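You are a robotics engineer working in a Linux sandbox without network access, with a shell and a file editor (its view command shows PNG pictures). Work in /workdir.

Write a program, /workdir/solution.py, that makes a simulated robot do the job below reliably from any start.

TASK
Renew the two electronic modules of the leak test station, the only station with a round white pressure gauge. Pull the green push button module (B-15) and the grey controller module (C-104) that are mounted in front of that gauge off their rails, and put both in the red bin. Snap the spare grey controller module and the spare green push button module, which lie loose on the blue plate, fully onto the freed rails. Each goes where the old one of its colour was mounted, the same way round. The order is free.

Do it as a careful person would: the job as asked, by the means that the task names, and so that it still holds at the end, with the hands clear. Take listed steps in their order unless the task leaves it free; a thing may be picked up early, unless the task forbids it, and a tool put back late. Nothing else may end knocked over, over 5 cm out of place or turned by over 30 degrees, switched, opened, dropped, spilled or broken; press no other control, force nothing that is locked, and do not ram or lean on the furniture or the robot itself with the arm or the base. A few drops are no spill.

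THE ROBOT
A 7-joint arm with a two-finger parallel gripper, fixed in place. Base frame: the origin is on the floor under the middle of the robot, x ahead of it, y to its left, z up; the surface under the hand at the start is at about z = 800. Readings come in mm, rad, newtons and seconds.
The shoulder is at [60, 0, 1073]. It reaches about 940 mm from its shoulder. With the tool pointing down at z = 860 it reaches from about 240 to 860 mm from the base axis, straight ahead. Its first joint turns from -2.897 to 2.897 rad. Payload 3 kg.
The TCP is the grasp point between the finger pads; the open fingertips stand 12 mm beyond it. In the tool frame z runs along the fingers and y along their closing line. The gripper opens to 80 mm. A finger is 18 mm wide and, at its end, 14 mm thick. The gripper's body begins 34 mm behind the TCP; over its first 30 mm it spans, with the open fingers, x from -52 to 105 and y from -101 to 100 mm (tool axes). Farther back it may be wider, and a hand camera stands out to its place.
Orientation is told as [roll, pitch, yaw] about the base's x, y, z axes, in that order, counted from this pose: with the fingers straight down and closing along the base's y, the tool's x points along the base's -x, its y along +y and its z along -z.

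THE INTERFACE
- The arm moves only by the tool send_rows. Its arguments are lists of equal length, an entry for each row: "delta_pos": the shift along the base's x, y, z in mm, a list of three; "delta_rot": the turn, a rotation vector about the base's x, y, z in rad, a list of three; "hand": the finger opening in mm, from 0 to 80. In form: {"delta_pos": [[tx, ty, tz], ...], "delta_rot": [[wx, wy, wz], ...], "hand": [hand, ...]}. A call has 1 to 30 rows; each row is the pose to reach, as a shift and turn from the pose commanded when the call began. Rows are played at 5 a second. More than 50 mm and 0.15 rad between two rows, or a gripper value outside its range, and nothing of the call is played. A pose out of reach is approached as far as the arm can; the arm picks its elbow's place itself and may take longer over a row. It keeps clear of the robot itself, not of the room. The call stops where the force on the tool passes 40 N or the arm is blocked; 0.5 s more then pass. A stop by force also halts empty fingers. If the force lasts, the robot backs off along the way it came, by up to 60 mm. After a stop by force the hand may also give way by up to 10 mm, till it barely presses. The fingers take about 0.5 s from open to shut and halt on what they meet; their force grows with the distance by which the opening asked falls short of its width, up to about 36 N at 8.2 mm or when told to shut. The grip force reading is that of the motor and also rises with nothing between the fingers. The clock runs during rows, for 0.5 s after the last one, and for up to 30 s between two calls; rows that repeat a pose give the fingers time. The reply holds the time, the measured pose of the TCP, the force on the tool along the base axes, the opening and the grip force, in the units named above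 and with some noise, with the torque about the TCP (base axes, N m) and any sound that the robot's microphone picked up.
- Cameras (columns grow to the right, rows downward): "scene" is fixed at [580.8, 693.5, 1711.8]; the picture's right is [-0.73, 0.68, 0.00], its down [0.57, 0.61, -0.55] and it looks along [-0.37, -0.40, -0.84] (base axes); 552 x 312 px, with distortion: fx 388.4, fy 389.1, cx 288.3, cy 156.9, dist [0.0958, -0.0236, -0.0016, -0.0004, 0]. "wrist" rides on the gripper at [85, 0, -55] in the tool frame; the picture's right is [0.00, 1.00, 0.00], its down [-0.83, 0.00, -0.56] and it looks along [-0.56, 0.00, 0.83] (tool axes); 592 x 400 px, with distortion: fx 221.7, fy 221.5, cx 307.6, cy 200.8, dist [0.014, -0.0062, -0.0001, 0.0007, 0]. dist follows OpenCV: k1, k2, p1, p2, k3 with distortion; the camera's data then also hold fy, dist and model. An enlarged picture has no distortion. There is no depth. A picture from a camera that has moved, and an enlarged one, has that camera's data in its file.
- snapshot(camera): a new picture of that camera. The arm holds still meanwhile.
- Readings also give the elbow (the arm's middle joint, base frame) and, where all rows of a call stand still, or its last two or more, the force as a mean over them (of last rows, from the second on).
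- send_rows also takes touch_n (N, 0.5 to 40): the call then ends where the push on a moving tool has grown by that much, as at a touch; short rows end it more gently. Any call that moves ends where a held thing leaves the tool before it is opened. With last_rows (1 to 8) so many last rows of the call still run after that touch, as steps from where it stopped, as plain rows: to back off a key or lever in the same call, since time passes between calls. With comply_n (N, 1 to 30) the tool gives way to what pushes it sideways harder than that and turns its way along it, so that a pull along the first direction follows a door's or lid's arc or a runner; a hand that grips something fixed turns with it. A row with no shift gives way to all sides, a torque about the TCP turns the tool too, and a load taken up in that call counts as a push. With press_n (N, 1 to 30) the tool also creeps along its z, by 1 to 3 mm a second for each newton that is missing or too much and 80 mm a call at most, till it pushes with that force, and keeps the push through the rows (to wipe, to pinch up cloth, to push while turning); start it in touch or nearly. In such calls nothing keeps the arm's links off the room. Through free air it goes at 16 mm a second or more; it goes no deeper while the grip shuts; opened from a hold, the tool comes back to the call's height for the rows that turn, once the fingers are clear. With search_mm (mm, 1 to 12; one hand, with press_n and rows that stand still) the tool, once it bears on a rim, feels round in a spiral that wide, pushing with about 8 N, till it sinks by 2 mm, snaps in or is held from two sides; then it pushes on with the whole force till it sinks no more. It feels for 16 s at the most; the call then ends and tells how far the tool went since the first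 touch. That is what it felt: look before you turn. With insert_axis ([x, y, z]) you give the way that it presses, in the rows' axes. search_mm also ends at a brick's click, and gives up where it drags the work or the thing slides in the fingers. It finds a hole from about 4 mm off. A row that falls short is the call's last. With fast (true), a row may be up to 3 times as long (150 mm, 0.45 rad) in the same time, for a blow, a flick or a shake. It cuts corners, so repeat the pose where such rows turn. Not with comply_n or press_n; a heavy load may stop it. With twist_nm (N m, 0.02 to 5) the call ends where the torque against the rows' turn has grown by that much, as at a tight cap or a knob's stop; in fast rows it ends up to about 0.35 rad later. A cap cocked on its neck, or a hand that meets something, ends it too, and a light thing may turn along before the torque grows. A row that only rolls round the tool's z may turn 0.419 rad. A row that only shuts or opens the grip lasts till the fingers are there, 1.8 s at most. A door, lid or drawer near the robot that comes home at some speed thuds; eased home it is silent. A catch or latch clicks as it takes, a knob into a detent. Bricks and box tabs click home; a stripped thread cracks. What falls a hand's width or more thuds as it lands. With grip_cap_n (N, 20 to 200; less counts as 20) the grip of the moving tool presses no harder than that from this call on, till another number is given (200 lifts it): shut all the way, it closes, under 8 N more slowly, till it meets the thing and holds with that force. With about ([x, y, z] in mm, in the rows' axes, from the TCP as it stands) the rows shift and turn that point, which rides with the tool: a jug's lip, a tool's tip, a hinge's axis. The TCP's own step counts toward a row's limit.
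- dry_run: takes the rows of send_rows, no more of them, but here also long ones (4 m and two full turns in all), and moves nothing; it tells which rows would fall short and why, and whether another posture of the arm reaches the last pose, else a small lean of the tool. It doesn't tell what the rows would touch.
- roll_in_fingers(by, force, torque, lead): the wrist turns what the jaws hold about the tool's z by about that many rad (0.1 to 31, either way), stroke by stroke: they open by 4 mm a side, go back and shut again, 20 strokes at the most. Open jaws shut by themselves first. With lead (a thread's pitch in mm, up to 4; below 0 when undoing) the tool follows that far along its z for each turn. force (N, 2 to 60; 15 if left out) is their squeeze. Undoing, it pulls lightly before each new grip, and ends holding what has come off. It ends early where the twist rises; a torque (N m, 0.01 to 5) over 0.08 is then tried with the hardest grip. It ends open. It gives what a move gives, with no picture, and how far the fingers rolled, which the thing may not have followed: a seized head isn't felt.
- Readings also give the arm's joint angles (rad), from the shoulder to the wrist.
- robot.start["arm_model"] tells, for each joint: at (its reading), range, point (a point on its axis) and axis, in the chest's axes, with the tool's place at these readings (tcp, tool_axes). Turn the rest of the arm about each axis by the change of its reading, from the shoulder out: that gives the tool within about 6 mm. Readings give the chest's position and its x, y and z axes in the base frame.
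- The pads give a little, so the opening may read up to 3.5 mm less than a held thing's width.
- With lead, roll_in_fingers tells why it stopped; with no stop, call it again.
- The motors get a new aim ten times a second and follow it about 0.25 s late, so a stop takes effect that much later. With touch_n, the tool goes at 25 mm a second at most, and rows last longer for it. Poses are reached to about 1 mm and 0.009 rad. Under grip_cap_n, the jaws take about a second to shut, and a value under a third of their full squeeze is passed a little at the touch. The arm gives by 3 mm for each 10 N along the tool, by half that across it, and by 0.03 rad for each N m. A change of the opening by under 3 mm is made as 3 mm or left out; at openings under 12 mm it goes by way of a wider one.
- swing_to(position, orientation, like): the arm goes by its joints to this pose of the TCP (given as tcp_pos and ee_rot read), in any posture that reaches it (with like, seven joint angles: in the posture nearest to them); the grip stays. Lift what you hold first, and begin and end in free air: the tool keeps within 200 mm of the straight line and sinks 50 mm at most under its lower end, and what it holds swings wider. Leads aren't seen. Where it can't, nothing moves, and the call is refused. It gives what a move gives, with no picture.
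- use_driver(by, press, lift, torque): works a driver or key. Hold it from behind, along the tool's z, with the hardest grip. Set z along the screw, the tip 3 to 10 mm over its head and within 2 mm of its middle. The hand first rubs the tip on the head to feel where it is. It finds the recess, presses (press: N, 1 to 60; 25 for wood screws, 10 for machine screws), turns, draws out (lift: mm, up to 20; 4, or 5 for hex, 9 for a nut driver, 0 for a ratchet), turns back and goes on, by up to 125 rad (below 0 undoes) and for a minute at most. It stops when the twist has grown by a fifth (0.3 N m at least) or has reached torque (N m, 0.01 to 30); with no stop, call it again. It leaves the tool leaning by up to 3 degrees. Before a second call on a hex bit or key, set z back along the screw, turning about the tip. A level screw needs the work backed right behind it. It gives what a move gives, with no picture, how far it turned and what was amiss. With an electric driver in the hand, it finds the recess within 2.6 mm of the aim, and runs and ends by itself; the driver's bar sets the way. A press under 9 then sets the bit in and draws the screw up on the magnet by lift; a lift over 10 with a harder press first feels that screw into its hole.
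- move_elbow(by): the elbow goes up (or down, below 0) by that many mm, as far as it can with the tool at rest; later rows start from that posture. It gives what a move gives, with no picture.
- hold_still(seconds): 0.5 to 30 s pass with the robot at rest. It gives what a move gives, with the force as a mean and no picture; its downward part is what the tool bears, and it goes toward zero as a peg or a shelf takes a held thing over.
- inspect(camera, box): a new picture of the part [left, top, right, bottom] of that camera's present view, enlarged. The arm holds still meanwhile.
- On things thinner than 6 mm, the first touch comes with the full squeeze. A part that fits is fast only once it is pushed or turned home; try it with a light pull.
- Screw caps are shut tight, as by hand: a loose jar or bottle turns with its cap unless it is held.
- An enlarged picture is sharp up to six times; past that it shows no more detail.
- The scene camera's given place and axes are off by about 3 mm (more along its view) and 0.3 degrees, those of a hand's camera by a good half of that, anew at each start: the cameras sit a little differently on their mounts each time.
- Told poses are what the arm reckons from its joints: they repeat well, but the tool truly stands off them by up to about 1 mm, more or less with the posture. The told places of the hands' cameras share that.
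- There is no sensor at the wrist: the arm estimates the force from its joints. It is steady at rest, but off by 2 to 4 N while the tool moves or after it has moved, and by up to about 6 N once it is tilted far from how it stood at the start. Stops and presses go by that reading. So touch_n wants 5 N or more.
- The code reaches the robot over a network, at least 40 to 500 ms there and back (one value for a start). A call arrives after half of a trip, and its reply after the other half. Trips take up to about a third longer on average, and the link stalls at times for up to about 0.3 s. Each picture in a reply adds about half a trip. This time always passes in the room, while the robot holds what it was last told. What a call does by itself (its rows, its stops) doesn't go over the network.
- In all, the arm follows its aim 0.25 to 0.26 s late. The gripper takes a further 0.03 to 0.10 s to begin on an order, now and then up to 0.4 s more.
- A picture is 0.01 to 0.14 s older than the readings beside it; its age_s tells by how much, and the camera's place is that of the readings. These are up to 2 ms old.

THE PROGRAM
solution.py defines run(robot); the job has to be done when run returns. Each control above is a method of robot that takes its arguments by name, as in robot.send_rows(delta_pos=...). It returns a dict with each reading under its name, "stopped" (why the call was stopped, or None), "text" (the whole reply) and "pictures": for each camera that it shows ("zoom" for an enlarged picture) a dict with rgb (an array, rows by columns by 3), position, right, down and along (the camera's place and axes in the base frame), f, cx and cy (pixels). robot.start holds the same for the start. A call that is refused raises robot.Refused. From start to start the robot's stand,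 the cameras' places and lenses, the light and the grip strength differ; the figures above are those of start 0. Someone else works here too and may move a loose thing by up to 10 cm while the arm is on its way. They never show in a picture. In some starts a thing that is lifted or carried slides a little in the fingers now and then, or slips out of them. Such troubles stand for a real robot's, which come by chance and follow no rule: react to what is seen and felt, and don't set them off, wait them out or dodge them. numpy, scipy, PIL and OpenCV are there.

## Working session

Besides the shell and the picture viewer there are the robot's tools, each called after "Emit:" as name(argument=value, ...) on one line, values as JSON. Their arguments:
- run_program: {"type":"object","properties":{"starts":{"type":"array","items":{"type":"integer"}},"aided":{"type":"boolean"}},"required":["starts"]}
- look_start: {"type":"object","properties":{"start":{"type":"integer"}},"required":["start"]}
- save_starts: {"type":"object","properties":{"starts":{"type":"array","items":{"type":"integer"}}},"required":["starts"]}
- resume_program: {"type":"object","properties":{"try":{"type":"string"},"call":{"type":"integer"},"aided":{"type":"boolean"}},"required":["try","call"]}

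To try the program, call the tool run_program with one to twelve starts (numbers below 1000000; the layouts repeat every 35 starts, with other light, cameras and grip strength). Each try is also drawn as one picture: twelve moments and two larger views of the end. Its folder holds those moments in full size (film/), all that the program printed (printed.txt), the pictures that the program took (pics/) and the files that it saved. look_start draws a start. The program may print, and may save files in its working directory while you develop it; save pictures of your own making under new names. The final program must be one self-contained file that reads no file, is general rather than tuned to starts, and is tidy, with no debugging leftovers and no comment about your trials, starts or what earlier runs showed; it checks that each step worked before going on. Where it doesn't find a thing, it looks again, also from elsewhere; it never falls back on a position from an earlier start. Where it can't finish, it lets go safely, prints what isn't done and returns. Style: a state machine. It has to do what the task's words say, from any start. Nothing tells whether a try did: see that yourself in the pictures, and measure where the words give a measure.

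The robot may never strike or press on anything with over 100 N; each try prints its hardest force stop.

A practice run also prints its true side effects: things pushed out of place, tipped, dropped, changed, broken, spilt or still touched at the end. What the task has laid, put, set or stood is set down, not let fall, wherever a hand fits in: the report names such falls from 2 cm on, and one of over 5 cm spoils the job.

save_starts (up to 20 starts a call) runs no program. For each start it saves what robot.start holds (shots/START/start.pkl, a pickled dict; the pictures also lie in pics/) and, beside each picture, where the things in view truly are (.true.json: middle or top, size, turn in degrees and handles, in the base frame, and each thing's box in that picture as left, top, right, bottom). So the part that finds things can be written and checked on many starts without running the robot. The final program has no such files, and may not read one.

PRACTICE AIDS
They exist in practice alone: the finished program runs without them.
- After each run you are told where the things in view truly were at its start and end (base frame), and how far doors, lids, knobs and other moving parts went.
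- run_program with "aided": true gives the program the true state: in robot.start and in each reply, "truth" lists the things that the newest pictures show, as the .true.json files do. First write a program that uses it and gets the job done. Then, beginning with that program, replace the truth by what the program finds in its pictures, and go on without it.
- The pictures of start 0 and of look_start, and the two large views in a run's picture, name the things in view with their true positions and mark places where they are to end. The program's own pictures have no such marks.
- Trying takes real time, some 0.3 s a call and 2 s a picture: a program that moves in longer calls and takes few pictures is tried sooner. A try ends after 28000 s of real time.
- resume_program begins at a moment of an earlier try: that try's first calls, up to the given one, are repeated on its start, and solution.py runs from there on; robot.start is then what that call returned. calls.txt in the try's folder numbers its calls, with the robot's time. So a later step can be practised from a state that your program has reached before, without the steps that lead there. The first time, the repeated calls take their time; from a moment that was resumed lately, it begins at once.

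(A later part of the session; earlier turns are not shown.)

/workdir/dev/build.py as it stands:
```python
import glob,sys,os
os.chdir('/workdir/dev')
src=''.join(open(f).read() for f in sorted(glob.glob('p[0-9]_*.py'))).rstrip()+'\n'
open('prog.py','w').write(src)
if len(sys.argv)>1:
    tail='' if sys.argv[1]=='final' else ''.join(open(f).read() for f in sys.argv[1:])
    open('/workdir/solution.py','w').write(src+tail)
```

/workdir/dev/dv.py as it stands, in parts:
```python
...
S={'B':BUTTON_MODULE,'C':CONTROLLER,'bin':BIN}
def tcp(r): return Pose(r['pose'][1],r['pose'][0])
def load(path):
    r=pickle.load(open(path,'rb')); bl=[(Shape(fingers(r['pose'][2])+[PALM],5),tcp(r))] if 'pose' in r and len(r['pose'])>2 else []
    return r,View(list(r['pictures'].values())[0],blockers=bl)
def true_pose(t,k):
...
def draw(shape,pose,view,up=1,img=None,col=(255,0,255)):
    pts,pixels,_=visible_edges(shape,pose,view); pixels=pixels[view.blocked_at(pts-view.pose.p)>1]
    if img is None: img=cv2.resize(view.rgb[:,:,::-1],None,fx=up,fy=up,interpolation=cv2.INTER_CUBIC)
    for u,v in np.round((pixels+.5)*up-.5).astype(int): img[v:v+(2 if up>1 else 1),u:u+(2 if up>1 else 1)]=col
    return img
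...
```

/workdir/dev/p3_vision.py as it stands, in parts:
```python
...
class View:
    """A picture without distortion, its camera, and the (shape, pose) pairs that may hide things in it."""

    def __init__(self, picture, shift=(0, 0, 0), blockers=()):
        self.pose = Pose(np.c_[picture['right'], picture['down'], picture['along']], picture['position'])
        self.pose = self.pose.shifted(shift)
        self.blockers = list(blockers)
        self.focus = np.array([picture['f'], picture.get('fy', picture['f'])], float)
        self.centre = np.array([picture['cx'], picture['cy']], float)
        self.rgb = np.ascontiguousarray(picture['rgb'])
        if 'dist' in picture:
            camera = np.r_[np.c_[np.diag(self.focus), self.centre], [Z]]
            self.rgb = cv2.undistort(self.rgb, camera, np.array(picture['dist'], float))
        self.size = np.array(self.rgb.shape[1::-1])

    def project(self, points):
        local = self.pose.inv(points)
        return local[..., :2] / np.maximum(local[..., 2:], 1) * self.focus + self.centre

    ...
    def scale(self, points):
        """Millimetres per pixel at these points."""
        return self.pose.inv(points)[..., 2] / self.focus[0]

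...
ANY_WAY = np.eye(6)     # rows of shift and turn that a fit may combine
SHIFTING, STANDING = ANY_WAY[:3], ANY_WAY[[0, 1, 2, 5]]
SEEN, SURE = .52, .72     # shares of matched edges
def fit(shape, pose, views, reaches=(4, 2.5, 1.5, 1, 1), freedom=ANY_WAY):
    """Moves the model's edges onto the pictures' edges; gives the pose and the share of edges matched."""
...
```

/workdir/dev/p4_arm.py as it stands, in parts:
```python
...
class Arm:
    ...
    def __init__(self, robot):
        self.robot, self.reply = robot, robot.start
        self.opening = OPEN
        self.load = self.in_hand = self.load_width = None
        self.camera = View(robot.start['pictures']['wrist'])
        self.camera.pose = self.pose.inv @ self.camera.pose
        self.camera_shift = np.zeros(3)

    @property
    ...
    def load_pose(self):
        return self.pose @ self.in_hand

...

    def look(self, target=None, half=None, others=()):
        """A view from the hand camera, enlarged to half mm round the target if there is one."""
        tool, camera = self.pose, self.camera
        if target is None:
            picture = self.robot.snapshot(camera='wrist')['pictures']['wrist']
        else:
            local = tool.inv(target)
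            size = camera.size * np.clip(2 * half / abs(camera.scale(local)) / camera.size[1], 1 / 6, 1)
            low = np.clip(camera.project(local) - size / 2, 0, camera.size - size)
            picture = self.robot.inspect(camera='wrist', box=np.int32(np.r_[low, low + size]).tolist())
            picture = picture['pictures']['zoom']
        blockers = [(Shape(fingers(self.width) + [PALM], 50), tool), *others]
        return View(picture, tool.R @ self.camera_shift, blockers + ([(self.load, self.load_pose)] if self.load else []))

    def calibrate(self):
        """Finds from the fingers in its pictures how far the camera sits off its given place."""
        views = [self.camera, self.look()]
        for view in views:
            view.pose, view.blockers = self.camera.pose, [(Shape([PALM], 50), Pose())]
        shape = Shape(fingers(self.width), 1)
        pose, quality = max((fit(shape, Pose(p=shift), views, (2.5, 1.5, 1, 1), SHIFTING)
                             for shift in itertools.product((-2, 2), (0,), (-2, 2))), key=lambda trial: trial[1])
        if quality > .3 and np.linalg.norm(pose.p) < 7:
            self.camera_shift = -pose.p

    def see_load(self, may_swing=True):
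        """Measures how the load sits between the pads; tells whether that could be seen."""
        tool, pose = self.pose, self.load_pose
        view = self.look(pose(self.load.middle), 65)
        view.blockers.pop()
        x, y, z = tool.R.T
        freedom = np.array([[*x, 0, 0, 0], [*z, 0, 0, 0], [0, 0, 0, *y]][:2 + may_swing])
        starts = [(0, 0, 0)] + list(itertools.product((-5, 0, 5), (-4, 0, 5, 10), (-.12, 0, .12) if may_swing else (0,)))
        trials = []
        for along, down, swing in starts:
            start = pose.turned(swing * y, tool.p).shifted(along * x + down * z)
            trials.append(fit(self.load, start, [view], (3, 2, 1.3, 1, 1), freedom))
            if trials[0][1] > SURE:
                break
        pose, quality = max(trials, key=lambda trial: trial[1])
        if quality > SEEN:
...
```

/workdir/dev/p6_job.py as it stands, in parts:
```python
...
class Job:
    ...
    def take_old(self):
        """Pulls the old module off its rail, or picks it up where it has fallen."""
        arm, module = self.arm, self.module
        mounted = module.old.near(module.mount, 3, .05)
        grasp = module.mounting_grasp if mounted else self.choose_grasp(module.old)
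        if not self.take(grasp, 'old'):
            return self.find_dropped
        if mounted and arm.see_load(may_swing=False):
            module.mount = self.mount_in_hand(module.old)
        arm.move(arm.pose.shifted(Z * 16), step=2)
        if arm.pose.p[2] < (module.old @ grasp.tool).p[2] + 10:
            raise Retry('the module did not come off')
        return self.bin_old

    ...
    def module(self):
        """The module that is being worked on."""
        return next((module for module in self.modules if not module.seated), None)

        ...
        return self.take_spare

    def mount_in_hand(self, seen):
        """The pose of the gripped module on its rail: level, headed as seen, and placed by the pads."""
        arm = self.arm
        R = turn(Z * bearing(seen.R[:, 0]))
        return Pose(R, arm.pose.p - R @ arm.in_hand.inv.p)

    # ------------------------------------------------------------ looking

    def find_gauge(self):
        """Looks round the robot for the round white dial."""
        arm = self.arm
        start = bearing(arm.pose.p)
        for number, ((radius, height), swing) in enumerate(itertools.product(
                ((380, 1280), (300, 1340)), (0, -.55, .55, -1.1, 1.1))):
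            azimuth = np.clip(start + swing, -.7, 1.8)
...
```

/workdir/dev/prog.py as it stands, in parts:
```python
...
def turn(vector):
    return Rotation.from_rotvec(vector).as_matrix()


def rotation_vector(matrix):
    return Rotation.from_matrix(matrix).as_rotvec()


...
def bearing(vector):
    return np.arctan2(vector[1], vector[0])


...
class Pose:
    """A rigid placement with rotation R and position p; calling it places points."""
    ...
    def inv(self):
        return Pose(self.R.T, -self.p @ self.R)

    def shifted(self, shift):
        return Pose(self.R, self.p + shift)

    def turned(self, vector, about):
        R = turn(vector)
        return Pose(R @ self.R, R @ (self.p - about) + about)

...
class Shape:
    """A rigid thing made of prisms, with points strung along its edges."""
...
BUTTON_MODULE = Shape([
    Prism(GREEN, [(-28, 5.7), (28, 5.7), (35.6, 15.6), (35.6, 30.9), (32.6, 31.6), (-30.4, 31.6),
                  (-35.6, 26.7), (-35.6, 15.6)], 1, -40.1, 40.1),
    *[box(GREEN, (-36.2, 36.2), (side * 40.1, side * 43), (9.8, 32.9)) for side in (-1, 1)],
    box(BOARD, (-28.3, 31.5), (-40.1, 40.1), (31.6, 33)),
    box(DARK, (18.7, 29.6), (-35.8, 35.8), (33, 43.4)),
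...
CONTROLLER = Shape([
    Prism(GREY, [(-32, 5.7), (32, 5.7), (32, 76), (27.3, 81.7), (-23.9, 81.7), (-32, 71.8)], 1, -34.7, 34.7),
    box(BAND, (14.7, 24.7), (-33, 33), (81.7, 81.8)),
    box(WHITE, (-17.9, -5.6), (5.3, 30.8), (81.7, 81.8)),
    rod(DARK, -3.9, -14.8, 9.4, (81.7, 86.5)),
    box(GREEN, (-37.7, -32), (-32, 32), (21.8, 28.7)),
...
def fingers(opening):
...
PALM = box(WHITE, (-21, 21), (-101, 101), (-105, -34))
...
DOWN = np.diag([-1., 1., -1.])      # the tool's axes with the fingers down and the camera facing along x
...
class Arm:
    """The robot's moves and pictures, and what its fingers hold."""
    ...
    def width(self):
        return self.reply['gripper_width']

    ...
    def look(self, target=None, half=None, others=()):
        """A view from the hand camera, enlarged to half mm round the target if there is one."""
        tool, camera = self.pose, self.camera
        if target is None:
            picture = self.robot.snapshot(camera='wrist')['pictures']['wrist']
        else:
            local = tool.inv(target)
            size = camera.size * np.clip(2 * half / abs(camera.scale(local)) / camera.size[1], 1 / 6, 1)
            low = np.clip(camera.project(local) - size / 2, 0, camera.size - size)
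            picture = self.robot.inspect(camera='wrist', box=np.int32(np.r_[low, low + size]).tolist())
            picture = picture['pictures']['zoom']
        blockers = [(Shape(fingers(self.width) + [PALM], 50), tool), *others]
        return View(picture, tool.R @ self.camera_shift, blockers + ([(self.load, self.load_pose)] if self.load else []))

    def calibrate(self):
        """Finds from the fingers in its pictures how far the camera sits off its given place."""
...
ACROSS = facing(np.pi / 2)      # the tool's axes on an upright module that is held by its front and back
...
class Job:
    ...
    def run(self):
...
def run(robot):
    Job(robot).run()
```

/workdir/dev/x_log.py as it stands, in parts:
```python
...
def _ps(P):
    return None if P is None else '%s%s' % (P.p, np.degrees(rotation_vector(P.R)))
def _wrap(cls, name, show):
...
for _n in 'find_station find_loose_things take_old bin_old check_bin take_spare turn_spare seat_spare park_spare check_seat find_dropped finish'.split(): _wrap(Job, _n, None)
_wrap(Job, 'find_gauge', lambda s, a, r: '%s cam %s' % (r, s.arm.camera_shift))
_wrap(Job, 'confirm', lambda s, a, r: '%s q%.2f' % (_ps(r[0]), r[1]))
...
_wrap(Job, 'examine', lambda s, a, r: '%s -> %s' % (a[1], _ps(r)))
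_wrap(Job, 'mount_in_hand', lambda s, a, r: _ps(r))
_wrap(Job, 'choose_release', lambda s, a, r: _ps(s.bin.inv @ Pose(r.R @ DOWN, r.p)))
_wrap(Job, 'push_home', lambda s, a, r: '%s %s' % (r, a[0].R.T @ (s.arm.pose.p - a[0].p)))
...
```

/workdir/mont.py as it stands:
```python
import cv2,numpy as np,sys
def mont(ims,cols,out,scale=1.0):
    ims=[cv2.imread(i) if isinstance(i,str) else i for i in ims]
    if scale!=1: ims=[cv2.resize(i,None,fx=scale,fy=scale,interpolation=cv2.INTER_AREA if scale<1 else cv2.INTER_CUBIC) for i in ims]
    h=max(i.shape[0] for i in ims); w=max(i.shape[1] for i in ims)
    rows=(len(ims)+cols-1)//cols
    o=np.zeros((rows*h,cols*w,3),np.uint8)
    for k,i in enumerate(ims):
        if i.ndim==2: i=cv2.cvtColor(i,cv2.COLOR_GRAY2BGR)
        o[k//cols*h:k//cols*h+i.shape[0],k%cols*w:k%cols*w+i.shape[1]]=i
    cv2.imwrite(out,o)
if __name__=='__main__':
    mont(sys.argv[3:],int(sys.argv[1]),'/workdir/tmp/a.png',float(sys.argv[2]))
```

```bash
cd /workdir; cat runs/015_start2/trace.txt | sed -n '28,200p' | cut -c1-170; echo; grep -A40 seat_spare runs/015_start0/trace.txt | cut -c1-170 | head -90
```

```text
    #45 128.9 [ 397.5 -139.7  856.9] F [-0.9  1.1  0.3] w 70.6 {'touch_n': 7}  []
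    #46 131.2 [ 397.8 -139.7  846.7] F [-1.8  1.   0.7] w 70.6 {'touch_n': 7} stopped in row 8: the force on the tool changed by []
#48 134.8 check_bin push
  #51 confirm [ 401.9 -141.7  804.2][  0.    0.  -85.6] q0.71 0s
  #51 find_standing [ 401.9 -141.7  804.2][  0.    0.  -85.6] 2s
#51 137.3 take_spare push
  #55 confirm [449.2  39.8 799.7][ 0.   0.1 -0.1] q0.91 0s
    #56 150.0 [449.8  30.1 871.5] F [2.2 1.2 1.6] w 80.1 {'touch_n': 7}  []
  #57 confirm [449.2  39.9 799.7][ 0.1  0.1 -0. ] q0.86 0s
    #61 157.8 [449.6  30.1 827. ] F [ 0.1 -0.3  0.6] w 80.1 {'touch_n': 7}  []
#63 160.7 seat_spare push
  #65 see_load True [-0.1 -7.8 26.9][-0.1 -0.1  0. ] 0s
    #69 171.8 [691.  100.8 912. ] F [0.  1.1 1.6] w 70.6 {'touch_n': 7}  []
  #73 see_load True [-0.1 -8.3 26.9][-0.2 -0.1  0. ] 4s
    #77 186.4 [691.4  99.2 906.2] F [0.3 0.  1.2] w 70.6 {'touch_n': 12} stopped in row 14: the force on the tool changed b []
    #78 191.5 [691.4  99.4 902.7] F [0.  1.  0.7] w 70.6 {'touch_n': 19} stopped in row 22: the force on the tool changed b ['heard: snap']
  #78 push_home True [ 0.1 -0.1  0.4] 0s
#80 195.2 check_seat push
  #82 confirm [691.3 107.6 875.2][ 0.  -0.  -0.1] q0.88 0s
#82 196.6 take_old cont
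  #84 confirm [669.8 200.6 875.5][ 0.  -0.1 -0.1] q0.84 0s
    #85 202.8 [669.6 200.2 987.1] F [ 0.1 -0.8  1.1] w 80.1 {'touch_n': 7}  []
  #86 confirm [669.9 200.3 875.7][-0.4 -0.2 -0.2] q0.88 0s
    #90 210.3 [669.7 200.1 941.8] F [ 1.  -0.3  1.5] w 80.1 {'touch_n': 7}  []
  #93 see_load True [ 0.2  0.4 65.7][ 0.2 -0.   0.1] 0s
  #93 mount_in_hand [669.7 200.8 876.1][ 0.   0.  -0.2] 0s
    #94 216.3 [669.7 201.4 957.1] F [-0.7  0.8 -4.2] w 63.8 {}  ['heard: pop']
#94 216.3 bin_old cont
  #96 choose_release [  2.9 -43.6  77.1][-18.9   6.3  -0. ] 32s
  #98 see_load True [ 0.2  0.6 66.1][ 0.2 -0.   0.1] 0s
  #99 confirm [ 424.5 -179.6  802.1][ 0.   0.  -0.4] q0.72 0s
    #103 264.5 [ 426.6 -223.2  888.1] F [ 2.2 -1.9 -2.7] w 63.8 {'touch_n': 7}  []
    #104 266.9 [ 426.8 -222.8  876.6] F [ 1.8 -1.5 -1.5] w 63.8 {'touch_n': 7} stopped in row 8: the force on the tool changed by []
#106 270.7 check_bin cont
  #109 confirm [ 421.1 -240.6  803.3][  0.    0.  -88.2] q0.90 0s
  #109 find_standing [ 421.1 -240.6  803.3][  0.    0.  -88.2] 2s
#109 273.1 take_spare cont
  #112 confirm [449.9 179.7 799.3][-0.2 -0.1 -0.1] q0.88 0s
    #113 284.1 [448.9 179.3 909.8] F [-0.1  1.2  1.8] w 79.8 {'touch_n': 7}  []
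  #114 confirm [450.  179.8 799.7][-0.3 -0.2 -0.2] q0.89 0s
    #118 291.9 [449.8 179.8 866.4] F [-0.2  1.2  1.4] w 79.8 {'touch_n': 7}  []
#120 294.9 seat_spare cont
  #122 see_load True [-0.1 -0.9 67.1][ 0.8 -0.2 -0.1] 4s
    #126 309.6 [669.4 200.4 951.9] F [ 1.1 -0.2 -0.6] w 63.8 {'touch_n': 7}  []
  #130 see_load True [-0.1 -0.2 65.9][ 0.3 -0.2 -0.1] 4s
    #134 323.9 [670.2 200.8 945.8] F [ 1.2 -1.  -1.7] w 63.8 {'touch_n': 12} stopped in row 13: the force on the tool changed b []
    #135 329.2 [669.9 201.4 942. ] F [-0.6 -0.9  2.1] w 63.8 {'touch_n': 19} stopped in row 23: the force on the tool changed b ['heard: snap']
  #135 push_home True [-0.8 -0.3 -0. ] 0s
#137 333.0 check_seat cont
  #139 confirm [669.6 201.5 875.6][ 0.5  0.  -0.1] q0.83 0s
#139 334.4 finish None

#71 171.0 seat_spare push
  #73 see_load True [-0.4 -8.8 27. ][ 0.2 -0.2 -0.1] 4s
    #77 184.7 [347.5 558.3 913. ] F [-1.   0.5 -0.7] w 70.6 {'touch_n': 7}  []
  #81 see_load True [-0.4 -6.3 25.5][ 1.1 -0.2 -0.1] 6s
    #85 198.6 [346.  560.8 908.5] F [-0.9 -0.6  0.4] w 70.6 {'touch_n': 12} stopped in row 8: the force on the tool changed by []
  #85 push_home False [-0.1 -0.5 -6.6] 0s
  #89 see_load True [-0.4 -8.3 26.9][ 0.2 -0.2 -0.1] 5s
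    #93 212.3 [348.4 558.5 908.7] F [ 2.2  2.6 -1.5] w 70.6 {'touch_n': 12} stopped in row 10: the force on the tool changed b []
  #93 push_home False [ 0.5 -0.6 -5.3] 0s
  #97 see_load True [-0.4 -5.5 24.6][ 1.3 -0.2 -0.1] 5s
    #101 226.2 [343.9 561.9 908.7] F [-0.6  0.4  0.6] w 70.6 {'touch_n': 12} stopped in row 10: the force on the tool changed b []
  #101 push_home False [-0.7  0.2 -7.6] 0s
  #105 see_load True [-0.4 -8.5 26.4][ 1.2 -0.2 -0.1] 6s
    #109 241.2 [348.7 558.5 906.6] F [0.1 0.4 2.5] w 70.6 {'touch_n': 12} stopped in row 13: the force on the tool changed b []
    #110 246.3 [348.  559.2 903.4] F [-0.2  0.8  1.9] w 70.6 {'touch_n': 19} stopped in row 22: the force on the tool changed b ['heard: snap']
  #110 push_home True [ 0.4  0.1 -0.5] 0s
#112 249.5 check_seat push
  #114 confirm [340.9 565.4 876.5][ 0.3 -0.3 44.7] q0.87 0s
#114 250.7 take_old cont
  #116 confirm [260.2 615.6 876.2][ 0.2  0.1 44.7] q0.82 0s
    #117 257.5 [259.6 615.9 987.1] F [-0.5  0.7 -0.7] w 80.1 {'touch_n': 7}  []
  #118 confirm [260.5 615.7 876.5][-0.2 -0.2 44.7] q0.85 0s
    #122 264.1 [260.4 615.4 942.5] F [-1.   0.6 -0.2] w 80.1 {'touch_n': 7}  []
  #125 see_load True [ 0.5  0.5 66.2][-0.2 -0.3  0.2] 0s
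  #125 mount_in_hand [260.4 615.7 876.6][ 0.   0.  44.7] 0s
    #126 269.4 [260.2 615.8 958.7] F [-1.5  1.2 -3.4] w 63.8 {}  ['heard: pop']
#126 269.4 bin_old cont
  #128 choose_release [  2.9 -35.9  77.4][-18.9   6.3   0. ] 21s
  #130 see_load True [ 0.5  1.1 66.5][-0.  -0.3  0.2] 0s
  #131 confirm [356.3 174.2 802.4][ 0.   0.  44.8] q0.76 0s
    #135 306.4 [384.1 150.6 887.9] F [-2.5  0.2 -1.9] w 63.8 {'touch_n': 7}  []
    #136 308.6 [383.9 150.5 877.5] F [-2.4 -0.5 -2.2] w 63.8 {'touch_n': 7} stopped in row 8: the force on the tool changed by []
#138 312.0 check_bin cont
  #141 confirm [389.4 134.5 803.3][  0.    0.  -43.3] q0.92 0s
  #141 find_standing [389.4 134.5 803.3][  0.    0.  -43.3] 2s
#141 314.2 take_spare cont
  #144 confirm [119.4 445.3 799.8][-0.1  0.1 44.7] q0.88 0s
    #145 323.7 [118.9 445.6 910.3] F [-1.7  1.3  0. ] w 79.8 {'touch_n': 7}  []
  #146 confirm [119.6 445.6 800.1][-0.1 -0.1 44.7] q0.88 0s
    #150 330.4 [119.2 445.2 865.7] F [-0.7  0.3  1.3] w 79.8 {'touch_n': 7}  []
#152 333.0 seat_spare cont
  #154 see_load True [ 0.3  0.  66.5][-0.2  0.2  0.1] 0s
    #158 342.8 [260.  615.9 951.9] F [ 0.5 -0.3 -1.6] w 63.8 {'touch_n': 7}  []
  #162 see_load True [ 0.3 -0.4 68.1][-0.6  0.2  0.1] 4s
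    #166 356.1 [261.1 615.9 946.9] F [-1.1 -0.1 -0.1] w 63.8 {'touch_n': 12} stopped in row 14: the force on the tool changed b []
    #167 360.8 [260.8 615.9 943.3] F [-0.3  1.1 -5. ] w 63.8 {'touch_n': 19} stopped in row 20: the force on the tool changed b ['heard: snap']
  #167 push_home True [-0.3 -0.1  1.4] 0s
#169 364.6 check_seat cont
  #171 confirm [260.6 615.1 876.1][-0.2 -0.1 44.7] q0.81 0s
#171 365.8 finish None
```

```bash
cd /workdir/dev && cat >> dv.py <<'E'
class Replay:
    """Gives an Arm as it stood at call n of a logged run."""
    def __init__(s,run): s.log=pickle.load(open('/workdir/runs/%s/log.pkl'%run,'rb')); s.start=s.log[0][2]
    def reply(s,n): return next(r for nm,kw,r in s.log[n::-1] if 'tcp_pos' in r)
    def pose(s,n):
        r=s.reply(n); return Pose(Rotation.from_euler('xyz',r['ee_rot']).as_matrix()@DOWN,r['tcp_pos'])
    def shift(s):
        if not hasattr(s,'_sh'):
            n=next(i for i,l in enumerate(s.log) if l[0]=='snapshot')
            class R: start=s.start; snapshot=staticmethod(lambda **k:s.log[n][2])
            a=Arm(R); a.reply=s.reply(n); a.calibrate(); s._sh=a.camera_shift
        return s._sh
    def view(s,n,others=()):
        t=s.pose(n); return View(list(s.log[n][2]['pictures'].values())[0],t.R@s.shift(),[(Shape(fingers(s.reply(n)['gripper_width'])+[PALM],50),t),*others])
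def save(imgs,cols,name='/workdir/tmp/a.png'):
    h=max(i.shape[0] for i in imgs); w=max(i.shape[1] for i in imgs); rows=-(-len(imgs)//cols)
    M=np.zeros((rows*h,cols*w,3),np.uint8)
    for k,i in enumerate(imgs): M[k//cols*h:k//cols*h+i.shape[0],k%cols*w:k%cols*w+i.shape[1]]=i
    cv2.imwrite(name,M)
E
cat > t10.py <<'E'
from dv import *
R=Replay('015_start0'); ims=[]
g=Pose(ACROSS,(-.4,-8.8,27)).inv
for n in (32+2,73,81,97):
    while R.log[n][0]!='inspect': n+=1
    v=R.view(n); t=R.pose(n); x,y,z=t.R.T
    fr=np.array([[*x,0,0,0],[*z,0,0,0],[0,0,0,*y]])
    p,q=fit(BUTTON_MODULE,t@g,[v],(3,2,1.3,1,1),fr)
    print(n,q,(t.inv@p).inv.p.round(2))
    ims.append(draw(BUTTON_MODULE,p,v))
save(ims,2)
E
python3 t10.py
```

```text
34 0.5310805051618769 [-0.4  -9.05 27.38]
73 0.552517968104113 [-0.4  -8.79 27.01]
81 0.5343328187469973 [-0.4  -8.63 26.89]
97 0.5113456669438341 [-0.4  -8.96 26.7 ]
```

View /workdir/tmp/a.png

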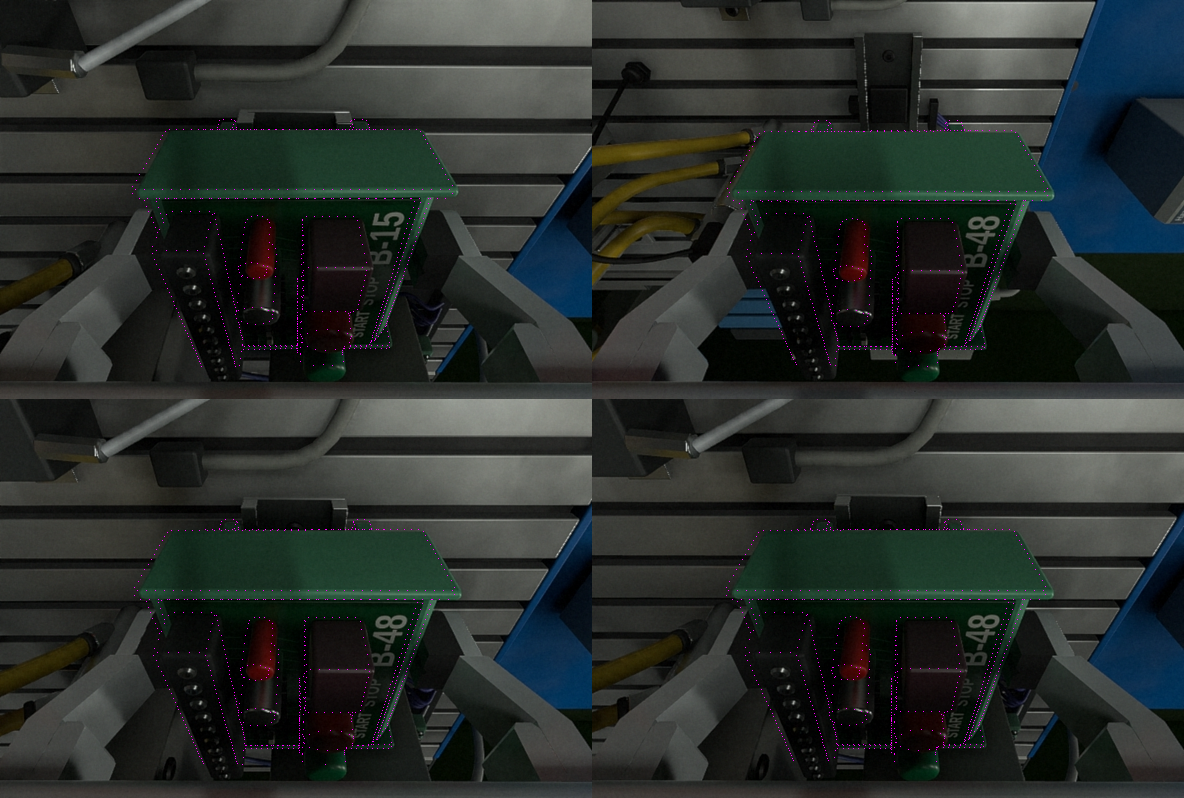

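```bash
cd /workdir/dev && cat > t10.py <<'E'
from dv import *
for run in ('015_start0','015_start2'):
  R=Replay(run); print(run,R.shift())
  for n,(nm,kw,r) in enumerate(R.log):
    if nm!='inspect': continue
    w=R.reply(n)['gripper_width']
    if w>75: continue
    sh,g=(BUTTON_MODULE,(0,-9,27)) if w>68 else (CONTROLLER,(0,0,66))
    g=Pose(ACROSS,g).inv
    v=R.view(n); t=R.pose(n); x,y,z=t.R.T
    if v.focus[0]<300: continue
    out=''
    for fr in (np.array([[*x,0,0,0],[*z,0,0,0],[0,0,0,*y]]),np.array([[*x,0,0,0],[*y,0,0,0],[*z,0,0,0],[0,0,0,*y]]),ANY_WAY):
        p,q=fit(sh,t@g,[v],(3,2,1.3,1,1),fr); h=(t.inv@p).inv
        out+=' | %.2f %s %s'%(q,h.p.round(1),np.degrees(rotation_vector(h.R@ACROSS.T)).round(1))
    print(n,out)
E
python3 t10.py
```

```text
015_start0 [0.39880612 0.00264949 0.7283881 ]
34  | 0.61 [ 0.  -9.  27.3] [-0.1  0.   0. ] | 0.71 [ 0.6 -9.2 27.5] [-0.1 -0.   0. ] | 0.80 [ 0.7 -9.1 27.4] [-0.2  0.8  0.5]
40  | 0.61 [ 0.  -9.9 29.2] [1.9 0.  0. ] | 0.64 [ 0.5 -9.6 28.9] [1.9 0.  0. ] | 0.68 [ 0.4 -9.7 29. ] [2.  0.6 0.4]
44  | 0.41 [ 0.  -9.7 28.2] [2.6 0.  0. ] | 0.41 [ 0.6 -9.8 28.2] [ 2.6 -0.   0. ] | 0.41 [ 0.1 -9.1 27.5] [2.2 1.3 1.1]
48  | 0.39 [ 0.  -9.8 27.2] [0.9 0.  0. ] | 0.41 [  0.5 -10.1  27.3] [ 0.7  0.  -0. ] | 0.41 [ 0.5 -9.6 27.2] [1.1 0.6 0.3]
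73  | 0.62 [ 0.  -8.7 26.9] [0.2 0.  0. ] | 0.73 [ 0.6 -8.8 27. ] [ 0.2  0.  -0. ] | 0.77 [ 0.6 -8.8 27. ] [ 0.2 -0.1  0.6]
81  | 0.62 [ 0.  -8.4 26.7] [ 0.2 -0.   0. ] | 0.74 [ 0.6 -8.7 27. ] [ 0.2 -0.   0. ] | 0.79 [ 0.6 -8.7 26.9] [ 0.2 -0.1  0.6]
89  | 0.64 [ 0.  -8.6 27.2] [ 0.1 -0.   0. ] | 0.74 [ 0.5 -8.7 27.2] [ 0.1 -0.   0. ] | 0.78 [ 0.5 -8.6 27.2] [0.1 0.1 0.6]
97  | 0.56 [ 0.  -9.  26.8] [ 0.1 -0.   0. ] | 0.74 [ 1.  -9.2 26.8] [0.1 0.  0. ] | 0.79 [ 1.  -9.  26.7] [0.1 0.1 0.6]
125  | 0.50 [-0.  -0.6 67.1] [ 0.8 -0.  -0. ] | 0.77 [ 0.7  0.5 66.1] [-0.1  0.   0. ] | 0.78 [ 0.8  0.5 66.2] [-0.3 -0.2  0.2]
130  | 0.61 [ 0.   0.6 66.4] [0.8 0.  0. ] | 0.79 [ 0.5  0.9 66.5] [-0.  0.  0.] | 0.81 [ 0.5  1.  66.5] [-0.1  0.   0.2]
154  | 0.56 [ 0.  -0.1 66.6] [ 0.  0. -0.] | 0.76 [ 0.5 -0.  66.6] [-0.2 -0.   0. ] | 0.78 [ 0.5 -0.  66.5] [-0.2  0.4  0.4]
162  | 0.51 [-0.  -1.6 68.1] [ 0.6 -0.  -0. ] | 0.77 [ 1.1 -0.3 66.6] [-0.2  0.   0. ] | 0.79 [ 1.2 -0.2 66.5] [-0.2  0.4  0.4]
015_start2 [-0.23745241  0.91433081  0.90092183]
35  | 0.72 [-0.  -9.1 26.9] [-0.4 -0.   0. ] | 0.76 [ 0.2 -9.1 26.9] [-0.3 -0.  -0. ] | 0.79 [ 0.3 -9.1 26.9] [-0.3  0.6  0. ]
40  | 0.71 [-0.  -9.3 26.8] [ 0.1  0.  -0. ] | 0.74 [-0.2 -9.3 26.7] [-0.1  0.   0. ] | 0.76 [-0.1 -9.3 26.8] [-0.3  0.6 -0.2]
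65  | 0.77 [ 0.  -7.8 26.9] [-0.1  0.  -0. ] | 0.77 [-0.1 -7.8 26.8] [-0.1 -0.  -0. ] | 0.79 [-0.1 -7.7 26.8] [-0.1  0.1  0.4]
73  | 0.73 [-0.  -8.4 27. ] [-0.2  0.  -0. ] | 0.78 [ 0.3 -8.3 26.9] [-0.1  0.  -0. ] | 0.80 [ 0.2 -8.3 26.9] [-0.1  0.   0.4]
93  | 0.68 [ 0.   0.3 65.8] [ 0.3 -0.  -0. ] | 0.78 [ 0.3  0.4 65.7] [ 0.  0. -0.] | 0.78 [ 0.3  0.4 65.7] [ 0.  -0.   0.1]
98  | 0.74 [ 0.   0.5 66.2] [ 0.4  0.  -0. ] | 0.82 [ 0.3  0.6 66.1] [ 0.2 -0.  -0. ] | 0.82 [ 0.3  0.6 66. ] [0.2 0.2 0. ]
122  | 0.54 [-0.  -0.5 66.8] [ 0.5 -0.   0. ] | 0.79 [ 0.8  0.2 65.6] [ 0. -0.  0.] | 0.79 [ 0.8  0.2 65.6] [-0. -0. -0.]
130  | 0.70 [ 0.  -0.2 65.8] [0.3 0.  0. ] | 0.80 [ 0.3 -0.1 65.8] [ 0.1 -0.  -0. ] | 0.80 [ 0.3 -0.1 65.8] [-0.  -0.2  0. ]
```

```bash
cd /workdir/dev && cat > t11.py <<'E'
from dv import *
for run,ns in (('015_start0',(73,81,89,97,105,154,162)),('015_start2',(65,73,93,98,122,130))):
  R=Replay(run)
  for n in ns:
    v=R.view(n); t=R.pose(n); c=t.inv@v.pose; pic=list(R.log[n][2]['pictures'].values())[0]
    r=R.reply(n)
    print(n,c.p.round(2),np.degrees(rotation_vector(c.R)).round(2),v.focus.round(1),v.centre.round(1),pic.get('age_s'),r['tcp_pos'],r['ee_rot'])
print(pic.keys(),R.log[n][2]['text'])
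E
python3 t11.py
```

```text
73 [ 85.53   0.22 -54.31] [-26.88 -26.8   87.2 ] [307.9 307.9] [297.5 123. ] 0.017 [347.2, 559.4, 981.5] [0.0, -0.004, 2.353]
81 [ 85.64   0.19 -54.44] [-26.86 -26.8   87.15] [307.9 307.9] [296.8 123. ] 0.028 [347.7, 558.5, 912.8] [0.002, -0.002, 2.353]
89 [ 85.66   0.07 -54.04] [-26.85 -26.88  87.07] [300.6 300.6] [297.4 129.6] 0.025 [344.8, 560.5, 911.4] [-0.003, -0.016, 2.349]
97 [ 85.41   0.56 -54.6 ] [-26.9  -26.88  87.15] [307.9 307.9] [297.5 123. ] 0.027 [347.1, 559.4, 912.8] [-0.005, -0.005, 2.351]
105 [ 85.49   0.07 -54.7 ] [-26.85 -26.83  87.16] [296.6 296.6] [296.8 133.2] 0.044 [345.2, 561.4, 910.4] [-0.007, -0.019, 2.35]
154 [ 85.42   0.01 -54.72] [-26.82 -26.8   87.2 ] [347. 347.] [286.6 119.9] 0.024 [260.5, 616.4, 1020.7] [0.002, 0.003, 2.355]
162 [ 85.29   0.67 -54.57] [-26.85 -26.88  87.14] [347. 347.] [286.6 119.9] 0.037 [260.5, 615.6, 951.7] [0.009, 0.007, 2.354]
65 [ 85.46   0.83 -54.  ] [-26.8  -26.77  87.18] [306.9 306.9] [297.5 123.9] 0.019 [690.7, 100.1, 980.8] [0.0, 0.0, 1.571]
73 [ 84.95   1.16 -53.87] [-26.82 -26.82  87.15] [305.8 305.8] [297.5 125. ] 0.027 [690.9, 99.9, 912.4] [-0.005, -0.002, 1.571]
93 [ 85.08   0.94 -54.06] [-26.91 -26.79  87.12] [345.5 345.5] [288.1 121. ] 0.038 [669.9, 201.2, 941.8] [-0.004, 0.004, 1.569]
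98 [ 84.91   0.86 -54.  ] [-26.76 -26.72  87.04] [344.2 344.2] [288.2 120.6] 0.043 [426.5, -223.8, 1027.7] [-0.328, 0.111, -0.025]
122 [ 85.15   1.38 -54.57] [-26.81 -26.72  87.08] [347. 347.] [288.1 119.9] 0.041 [670.0, 201.2, 1019.8] [-0.002, -0.002, 1.567]
130 [ 84.77   0.98 -54.37] [-26.78 -26.76  87.13] [350.9 350.9] [288.  119.8] 0.025 [670.0, 200.7, 951.6] [-0.002, -0.009, 1.567]
dict_keys(['position', 'right', 'down', 'along', 'f', 'cx', 'cy', 'age_s', 'rgb']) 1.58 times; it has an f, cx and cy of its own
```

```bash
cd /workdir/dev && python3 - <<'E'
s=open('p4_arm.py').read()
a=s.index("    def look(self"); 
s=s[:a]+'''    def look(self, target=None, half=None, others=()):
        """A view from the hand camera, enlarged to half mm round the target if there is one."""
        tool, camera = self.pose, self.camera
        if target is None:
            picture = self.robot.snapshot(camera='wrist')['pictures']['wrist']
        else:
            local = tool.inv(target)
            size = camera.size * np.clip(2 * half / abs(camera.scale(local)) / camera.size[1], 1 / 6, 1)
            low = np.clip(camera.project(local) - size / 2, 0, camera.size - size)
            picture = self.robot.inspect(camera='wrist', box=np.int32(np.r_[low, low + size]).tolist())
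            picture = picture['pictures']['zoom']
        blockers = [(Shape(fingers(self.width) + [PALM], 50), tool), *others]
        return View(picture, tool @ camera.pose, blockers + ([(self.load, self.load_pose)] if self.load else []))

    def calibrate(self):
        """Finds from the fingers in its pictures how far the camera sits off its given place."""
        views = [self.camera, self.look()]
        for view in views:
            view.pose, view.blockers = self.camera.pose, [(Shape([PALM], 50), Pose())]
        shape = Shape(fingers(self.width), 1)
        pose, quality = max((fit(shape, Pose(p=shift), views, (2.5, 1.5, 1, 1), SHIFTING)
                             for shift in itertools.product((-2, 2), (0,), (-2, 2))), key=lambda trial: trial[1])
        if quality > .3 and np.linalg.norm(pose.p) < 7:
            self.camera.pose = self.camera.pose.shifted(-pose.p)

    def see_load(self):
        """Measures how the load sits between the pads; tells whether that could be seen."""
        tool, was = self.pose, self.load_pose
        view = self.look(was(self.load.middle), 65)
        view.blockers.pop()
        x, y, z = tool.R.T
        freedom = np.r_[SHIFTING, [[0, 0, 0, *y]]]
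        pose, quality = fit(self.load, was, [view], (3, 2, 1.3, 1, 1), freedom)
        for along, down, swing in itertools.product((0, -5, 5), (0, 5, -4, 10), (0, -.12, .12)):
            if quality > SURE:
                break
            start = was.turned(swing * y, tool.p).shifted(along * x + down * z)
            trial = fit(self.load, start, [view], (5, 3, 2, 1.3, 1, 1), freedom)
            if trial[1] > quality + .03:
                pose, quality = trial
        if quality > SEEN:
            self.in_hand = tool.inv @ pose
        return quality > SEEN


'''
s=s.replace("""        self.camera = View(robot.start['pictures']['wrist'])
        self.camera.pose = self.pose.inv @ self.camera.pose
        self.camera_shift = np.zeros(3)
""","""        picture = robot.start['pictures']['wrist']
        place = Pose(np.c_[picture['right'], picture['down'], picture['along']], picture['position'])
        self.camera = View(picture, self.pose.inv @ place)      # in the tool's axes
""")
open('p4_arm.py','w').write(s)
s=open('p3_vision.py').read()
s=s.replace("""    def __init__(self, picture, shift=(0, 0, 0), blockers=()):
        self.pose = Pose(np.c_[picture['right'], picture['down'], picture['along']], picture['position'])
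        self.pose = self.pose.shifted(shift)
        self.blockers = list(blockers)
""","""    def __init__(self, picture, pose, blockers=()):
        self.pose, self.blockers = pose, list(blockers)
""")
open('p3_vision.py','w').write(s)
s=open('p6_job.py').read()
s=s.replace("""        if mounted and arm.see_load(may_swing=False):
            module.mount = self.mount_in_hand(module.old)
""","""        if mounted and arm.see_load():
            module.mount = Pose(turn(Z * bearing(module.old.R[:, 0])), arm.load_pose.p)
""")
a=s.index("    def mount_in_hand"); b=s.index("    # ------------------------------------------------------------ looking")
s=s[:a]+s[b:]
open('p6_job.py','w').write(s)
s=open('x_log.py').read()
s=s.replace("_wrap(Job, 'mount_in_hand', lambda s, a, r: _ps(r))\n","").replace("s.arm.camera_shift","s.arm.camera.pose.p")
open('x_log.py','w').write(s)
s=open('dv.py').read()
s=s.replace("return r,View(list(r['pictures'].values())[0],blockers=bl)","pic=list(r['pictures'].values())[0]\n    return r,View(pic,campose(pic),bl)")
s=s.replace("def tcp(r)","def campose(p): return Pose(np.c_[p['right'],p['down'],p['along']],p['position'])\ndef tcp(r)")
s=s.replace("s._sh=a.camera_shift","s._sh=a.camera.pose").replace("t.R@s.shift()","t@s.shift()")
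open('dv.py','w').write(s)
E
cat > t10.py <<'E'
from dv import *
ims=[]
for run in ('015_start0','015_start2'):
  R=Replay(run); print(run,R.shift().p)
  for n,(nm,kw,r) in enumerate(R.log):
    if nm!='inspect': continue
    w=R.reply(n)['gripper_width']
    if w>75: continue
    sh,g=(BUTTON_MODULE,(0,-9,27)) if w>68 else (CONTROLLER,(0,0,66))
    g=Pose(ACROSS,g).inv
    v=R.view(n); t=R.pose(n); x,y,z=t.R.T
    if v.focus[0]<280: continue
    out=''
    for fr in (np.array([[*x,0,0,0],[*y,0,0,0],[*z,0,0,0],[0,0,0,*y]]),ANY_WAY):
        p,q=fit(sh,t@g,[v],(3,2,1.3,1,1),fr); h=(t.inv@p).inv
        out+=' | %.2f %s %s'%(q,h.p.round(1),np.degrees(rotation_vector(h.R@ACROSS.T)).round(1))
    print(n,out)
    if q<.7: ims.append(draw(sh,p,v))
save(ims,2)
E
python3 t10.py
```

```text
015_start0 [ 85.388236    -0.39735051 -54.64170138]
34  | 0.72 [-0.  -9.2 27.6] [ 0.2 -0.   0. ] | 0.80 [ 0.1 -9.2 27.5] [0.1 0.8 0.5]
40  | 0.65 [ 0.1 -9.7 28.6] [ 2.1 -0.  -0. ] | 0.68 [ 0.1 -9.8 28.7] [2.1 0.7 0.4]
44  | 0.42 [  0.6 -10.8  28.3] [ 2. -0.  0.] | 0.48 [  0.7 -11.4  29.1] [ 2.7 -0.7 -1.2]
48  | 0.40 [  0.3 -10.6  27.5] [ 0.9 -0.   0. ] | 0.42 [ 0.3 -9.7 27.4] [ 2.   0.3 -0.2]
73  | 0.74 [ 0.1 -8.8 27. ] [0.4 0.  0. ] | 0.77 [ 0.1 -8.8 26.9] [0.4 0.  0.5]
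81  | 0.75 [ 0.1 -8.8 27. ] [ 0.4 -0.   0. ] | 0.79 [ 0.  -8.8 26.9] [ 0.4 -0.   0.6]
89  | 0.74 [ 0.1 -8.7 27. ] [0.4 0.  0. ] | 0.78 [ 0.1 -8.7 26.9] [0.4 0.1 0.6]
97  | 0.74 [ 0.  -8.9 27.2] [ 0.3 -0.   0. ] | 0.79 [ 0.1 -8.8 27.1] [0.4 0.1 0.6]
105  | 0.72 [ 0.1 -8.9 27.1] [ 1.2 -0.   0. ] | 0.78 [ 0.1 -8.8 27. ] [1.3 0.3 0.6]
125  | 0.77 [ 0.2  0.6 66.2] [0.1 0.  0. ] | 0.78 [ 0.2  0.6 66.2] [-0.  -0.1  0.2]
130  | 0.80 [ 0.2  0.8 66.3] [-0. -0.  0.] | 0.81 [ 0.2  0.8 66.3] [-0.   0.   0.2]
154  | 0.78 [ 0.2  0.1 66.9] [-0.2  0.   0. ] | 0.78 [ 0.2  0.1 66.8] [-0.   0.5  0.3]
162  | 0.78 [ 0.2  0.1 66.9] [-0.1  0.   0. ] | 0.79 [ 0.2  0.1 66.8] [-0.   0.4  0.3]
015_start2 [ 84.66257779   0.9841309  -54.39907817]
35  | 0.76 [ 0.1 -9.7 26.8] [-0.2 -0.   0. ] | 0.80 [ 0.1 -9.7 26.7] [-0.3  0.6  0.1]
40  | 0.74 [ 0.1 -9.6 26.7] [-0.  0.  0.] | 0.75 [ 0.1 -9.6 26.7] [-0.3  0.5 -0. ]
65  | 0.78 [ 0.1 -8.5 26.5] [-0.  0.  0.] | 0.79 [ 0.1 -8.5 26.4] [-0.1  0.1  0.4]
73  | 0.78 [ 0.1 -8.5 26.5] [-0. -0. -0.] | 0.80 [ 0.  -8.5 26.4] [-0.1  0.   0.4]
93  | 0.78 [ 0.2  0.1 65.5] [0.1 0.  0. ] | 0.78 [ 0.2  0.1 65.5] [0.1 0.  0.1]
98  | 0.82 [ 0.2  0.3 65.7] [ 0.2  0.  -0. ] | 0.82 [ 0.2  0.3 65.6] [0.1 0.2 0.2]
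122  | 0.80 [ 0.2 -0.2 65.8] [-0.  0.  0.] | 0.80 [ 0.2 -0.2 65.8] [-0.  -0.   0.1]
130  | 0.80 [ 0.2 -0.2 65.8] [ 0.1 -0.   0. ] | 0.80 [ 0.2 -0.2 65.8] [-0.  -0.2  0.1]
```

View /workdir/tmp/a.png

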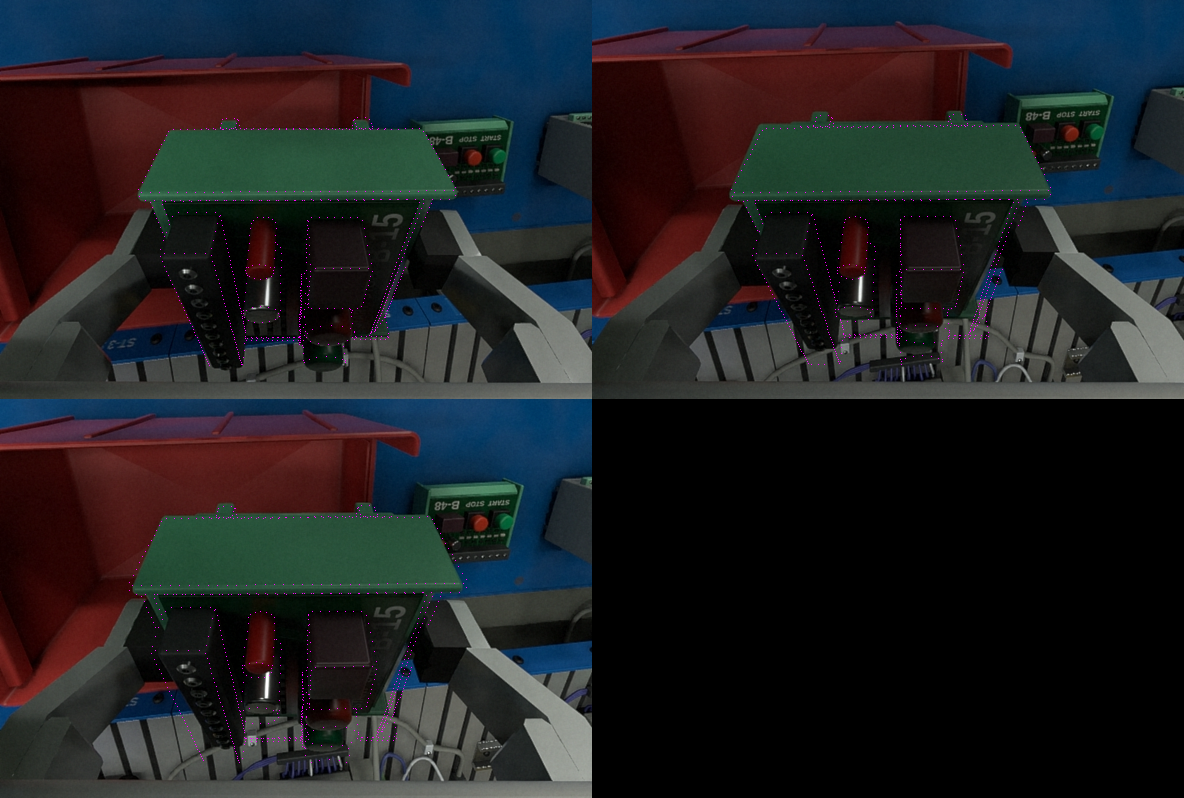

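```bash
cd /workdir && sed -n '14,45p' runs/015_start0/trace.txt | cut -c1-170; python3 - <<'E'
import pickle
L=pickle.load(open('/workdir/runs/015_start0/log.pkl','rb'))
for n in range(30,56):
    nm,kw,r=L[n]
    if 'tcp_pos' in r: print(n,r['time_s'],r['tcp_pos'],r['ee_rot'],r['gripper_width'],r['gripper_force'],r['wrist_force'],r['torque'],len(kw['hand']))
E
```

```text
#22 66.4 take_old push
  #25 confirm [341.1 565.3 876.5][ 0.   0.2 44.7] q0.87 1s
    #26 90.2 [347.7 559.4 948.5] F [ 0.1 -1.   0.8] w 80.1 {'touch_n': 7}  []
  #27 confirm [341.2 565.3 876.5][ 0.1  0.3 44.8] q0.83 0s
    #31 96.9 [347.7 558.7 903.6] F [-1.1 -0.1  1.8] w 80.1 {'touch_n': 7}  []
  #34 see_load True [ 0.4 -9.  27.4][-0.  -0.   0.3] 2s
  #34 mount_in_hand [341.4 565.2 876.5][ 0.   0.  44.8] 0s
    #35 104.2 [347.2 559.2 919.8] F [-1.7  0.7 -1.3] w 70.6 {}  ['heard: pop']
#35 104.2 bin_old push
  #37 choose_release [-25.6  47.1  48.1][ 6.3 18.9  0. ] 2s
  #40 see_load True [ 0.4 -9.9 29.2][3.5 0.  0.3] 4s
  #41 confirm [355.6 173.  801.5][ 0.   0.  44.5] q0.73 0s
  #42 choose_release [-26.2  46.9  48.2][ 6.3 12.6 -0. ] 2s
  #44 see_load True [  0.5 -10.8  31.4][7.1 0.  0.3] 4s
  #45 confirm [355.5 173.3 801.6][ 0.   0.  44.7] q0.74 0s
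  #46 choose_release [-25.8  46.6  52.9][ 6.3 12.6 -0. ] 1s
  #48 see_load True [  0.5 -11.   31.5][7.  0.  0.3] 4s
  #49 confirm [355.8 173.4 801.6][ 0.   0.  44.7] q0.72 0s
    #53 141.8 [305.  189.  862.6] F [-1.9 -0.6 -0.9] w 70.6 {'touch_n': 7}  []
    #54 143.9 [304.4 188.4 852.8] F [-2.2 -0.4 -0.3] w 70.6 {'touch_n': 7} stopped in row 7: the force on the tool changed by []
#56 147.3 check_bin push
  #59 confirm [305.5 193.2 804.6][  0.    0.  -43.1] q0.67 0s
  #59 find_standing [305.5 193.2 804.6][  0.    0.  -43.1] 3s
#59 149.7 take_spare push
  #63 confirm [217.8 346.2 800.1][ 0.2  0.3 44.8] q0.88 0s
    #64 161.8 [224.8 339.5 871.9] F [-1.5  0.5  0.2] w 80.1 {'touch_n': 7}  []
  #65 confirm [218.1 346.1 800.2][ 0.2  0.3 44.8] q0.83 0s
    #69 168.4 [224.8 339.1 827.1] F [-0.6 -0.3  0.3] w 80.1 {'touch_n': 7}  []
#71 171.0 seat_spare push
  #73 see_load True [-0.4 -8.8 27. ][ 0.2 -0.2 -0.1] 4s
    #77 184.7 [347.5 558.3 913. ] F [-1.   0.5 -0.7] w 70.6 {'touch_n': 7}  []
  #81 see_load True [-0.4 -6.3 25.5][ 1.1 -0.2 -0.1] 6s
30 93.7 [348.3, 558.9, 947.6] [0.005, -0.003, 2.349] 80.1 0.1 [-0.5, -0.3, 1.2] [0.14, -0.02, -0.05] 2
31 96.9 [347.7, 558.7, 903.6] [0.003, -0.003, 2.349] 80.1 0.1 [-1.1, -0.1, 1.8] [0.0, -0.07, 0.03] 13
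32 97.9 [347.7, 558.7, 903.7] [0.004, -0.003, 2.358] 80.1 0.0 [-0.8, -0.3, 1.7] [-0.02, -0.04, -0.03] 2
33 99.5 [348.1, 559.1, 903.9] [0.004, -0.003, 2.358] 70.6 35.9 [0.7, 1.2, 1.6] [0.06, -0.12, 0.08] 4
35 104.2 [347.2, 559.2, 919.8] [0.004, -0.003, 2.358] 70.6 36.1 [-1.7, 0.7, -1.3] [-0.1, -0.13, -0.05] 9
36 106.2 [304.1, 516.7, 982.8] [0.005, -0.003, 2.358] 70.6 36.3 [-0.3, -0.4, -2.7] [0.09, 0.01, 0.04] 7
38 112.4 [304.1, 188.9, 998.2] [0.113, 0.332, 0.798] 70.6 35.7 [-3.2, 1.4, -0.7] [-0.17, -0.16, 0.15] 18
39 113.2 [304.3, 189.3, 999.3] [0.113, 0.323, 0.799] 70.6 36.3 [-3.0, 1.0, -0.9] [-0.08, -0.14, 0.12] 1
43 121.3 [303.9, 187.9, 998.9] [0.113, 0.22, 0.792] 70.6 35.7 [-2.4, 0.0, -1.1] [0.01, -0.15, 0.03] 2
47 128.1 [304.4, 187.3, 1003.7] [0.113, 0.22, 0.794] 70.6 36.0 [-2.1, 0.1, -1.8] [0.06, -0.07, -0.01] 2
50 133.2 [304.2, 188.6, 1004.3] [0.113, 0.22, 0.794] 70.6 36.3 [-1.8, -0.5, -1.6] [0.01, -0.17, -0.02] 2
51 134.2 [305.3, 188.8, 1003.3] [0.113, 0.22, 0.794] 70.6 35.9 [-1.6, -0.7, -1.1] [0.04, -0.17, 0.0] 2
52 135.2 [304.4, 187.8, 1003.8] [0.113, 0.22, 0.794] 70.6 36.2 [-1.5, 0.1, -1.3] [-0.1, 0.0, -0.08] 2
53 141.8 [305.0, 189.0, 862.6] [0.106, 0.22, 0.792] 70.6 36.5 [-1.9, -0.6, -0.9] [0.14, -0.22, 0.06] 30
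54 143.9 [304.4, 188.4, 852.8] [0.105, 0.22, 0.792] 70.6 35.9 [-2.2, -0.4, -0.3] [0.03, -0.14, 0.04] 28
55 145.5 [304.4, 188.4, 852.8] [0.105, 0.22, 0.79] 80.1 0.1 [-2.0, -0.5, 0.0] [0.04, -0.09, 0.06] 4
```

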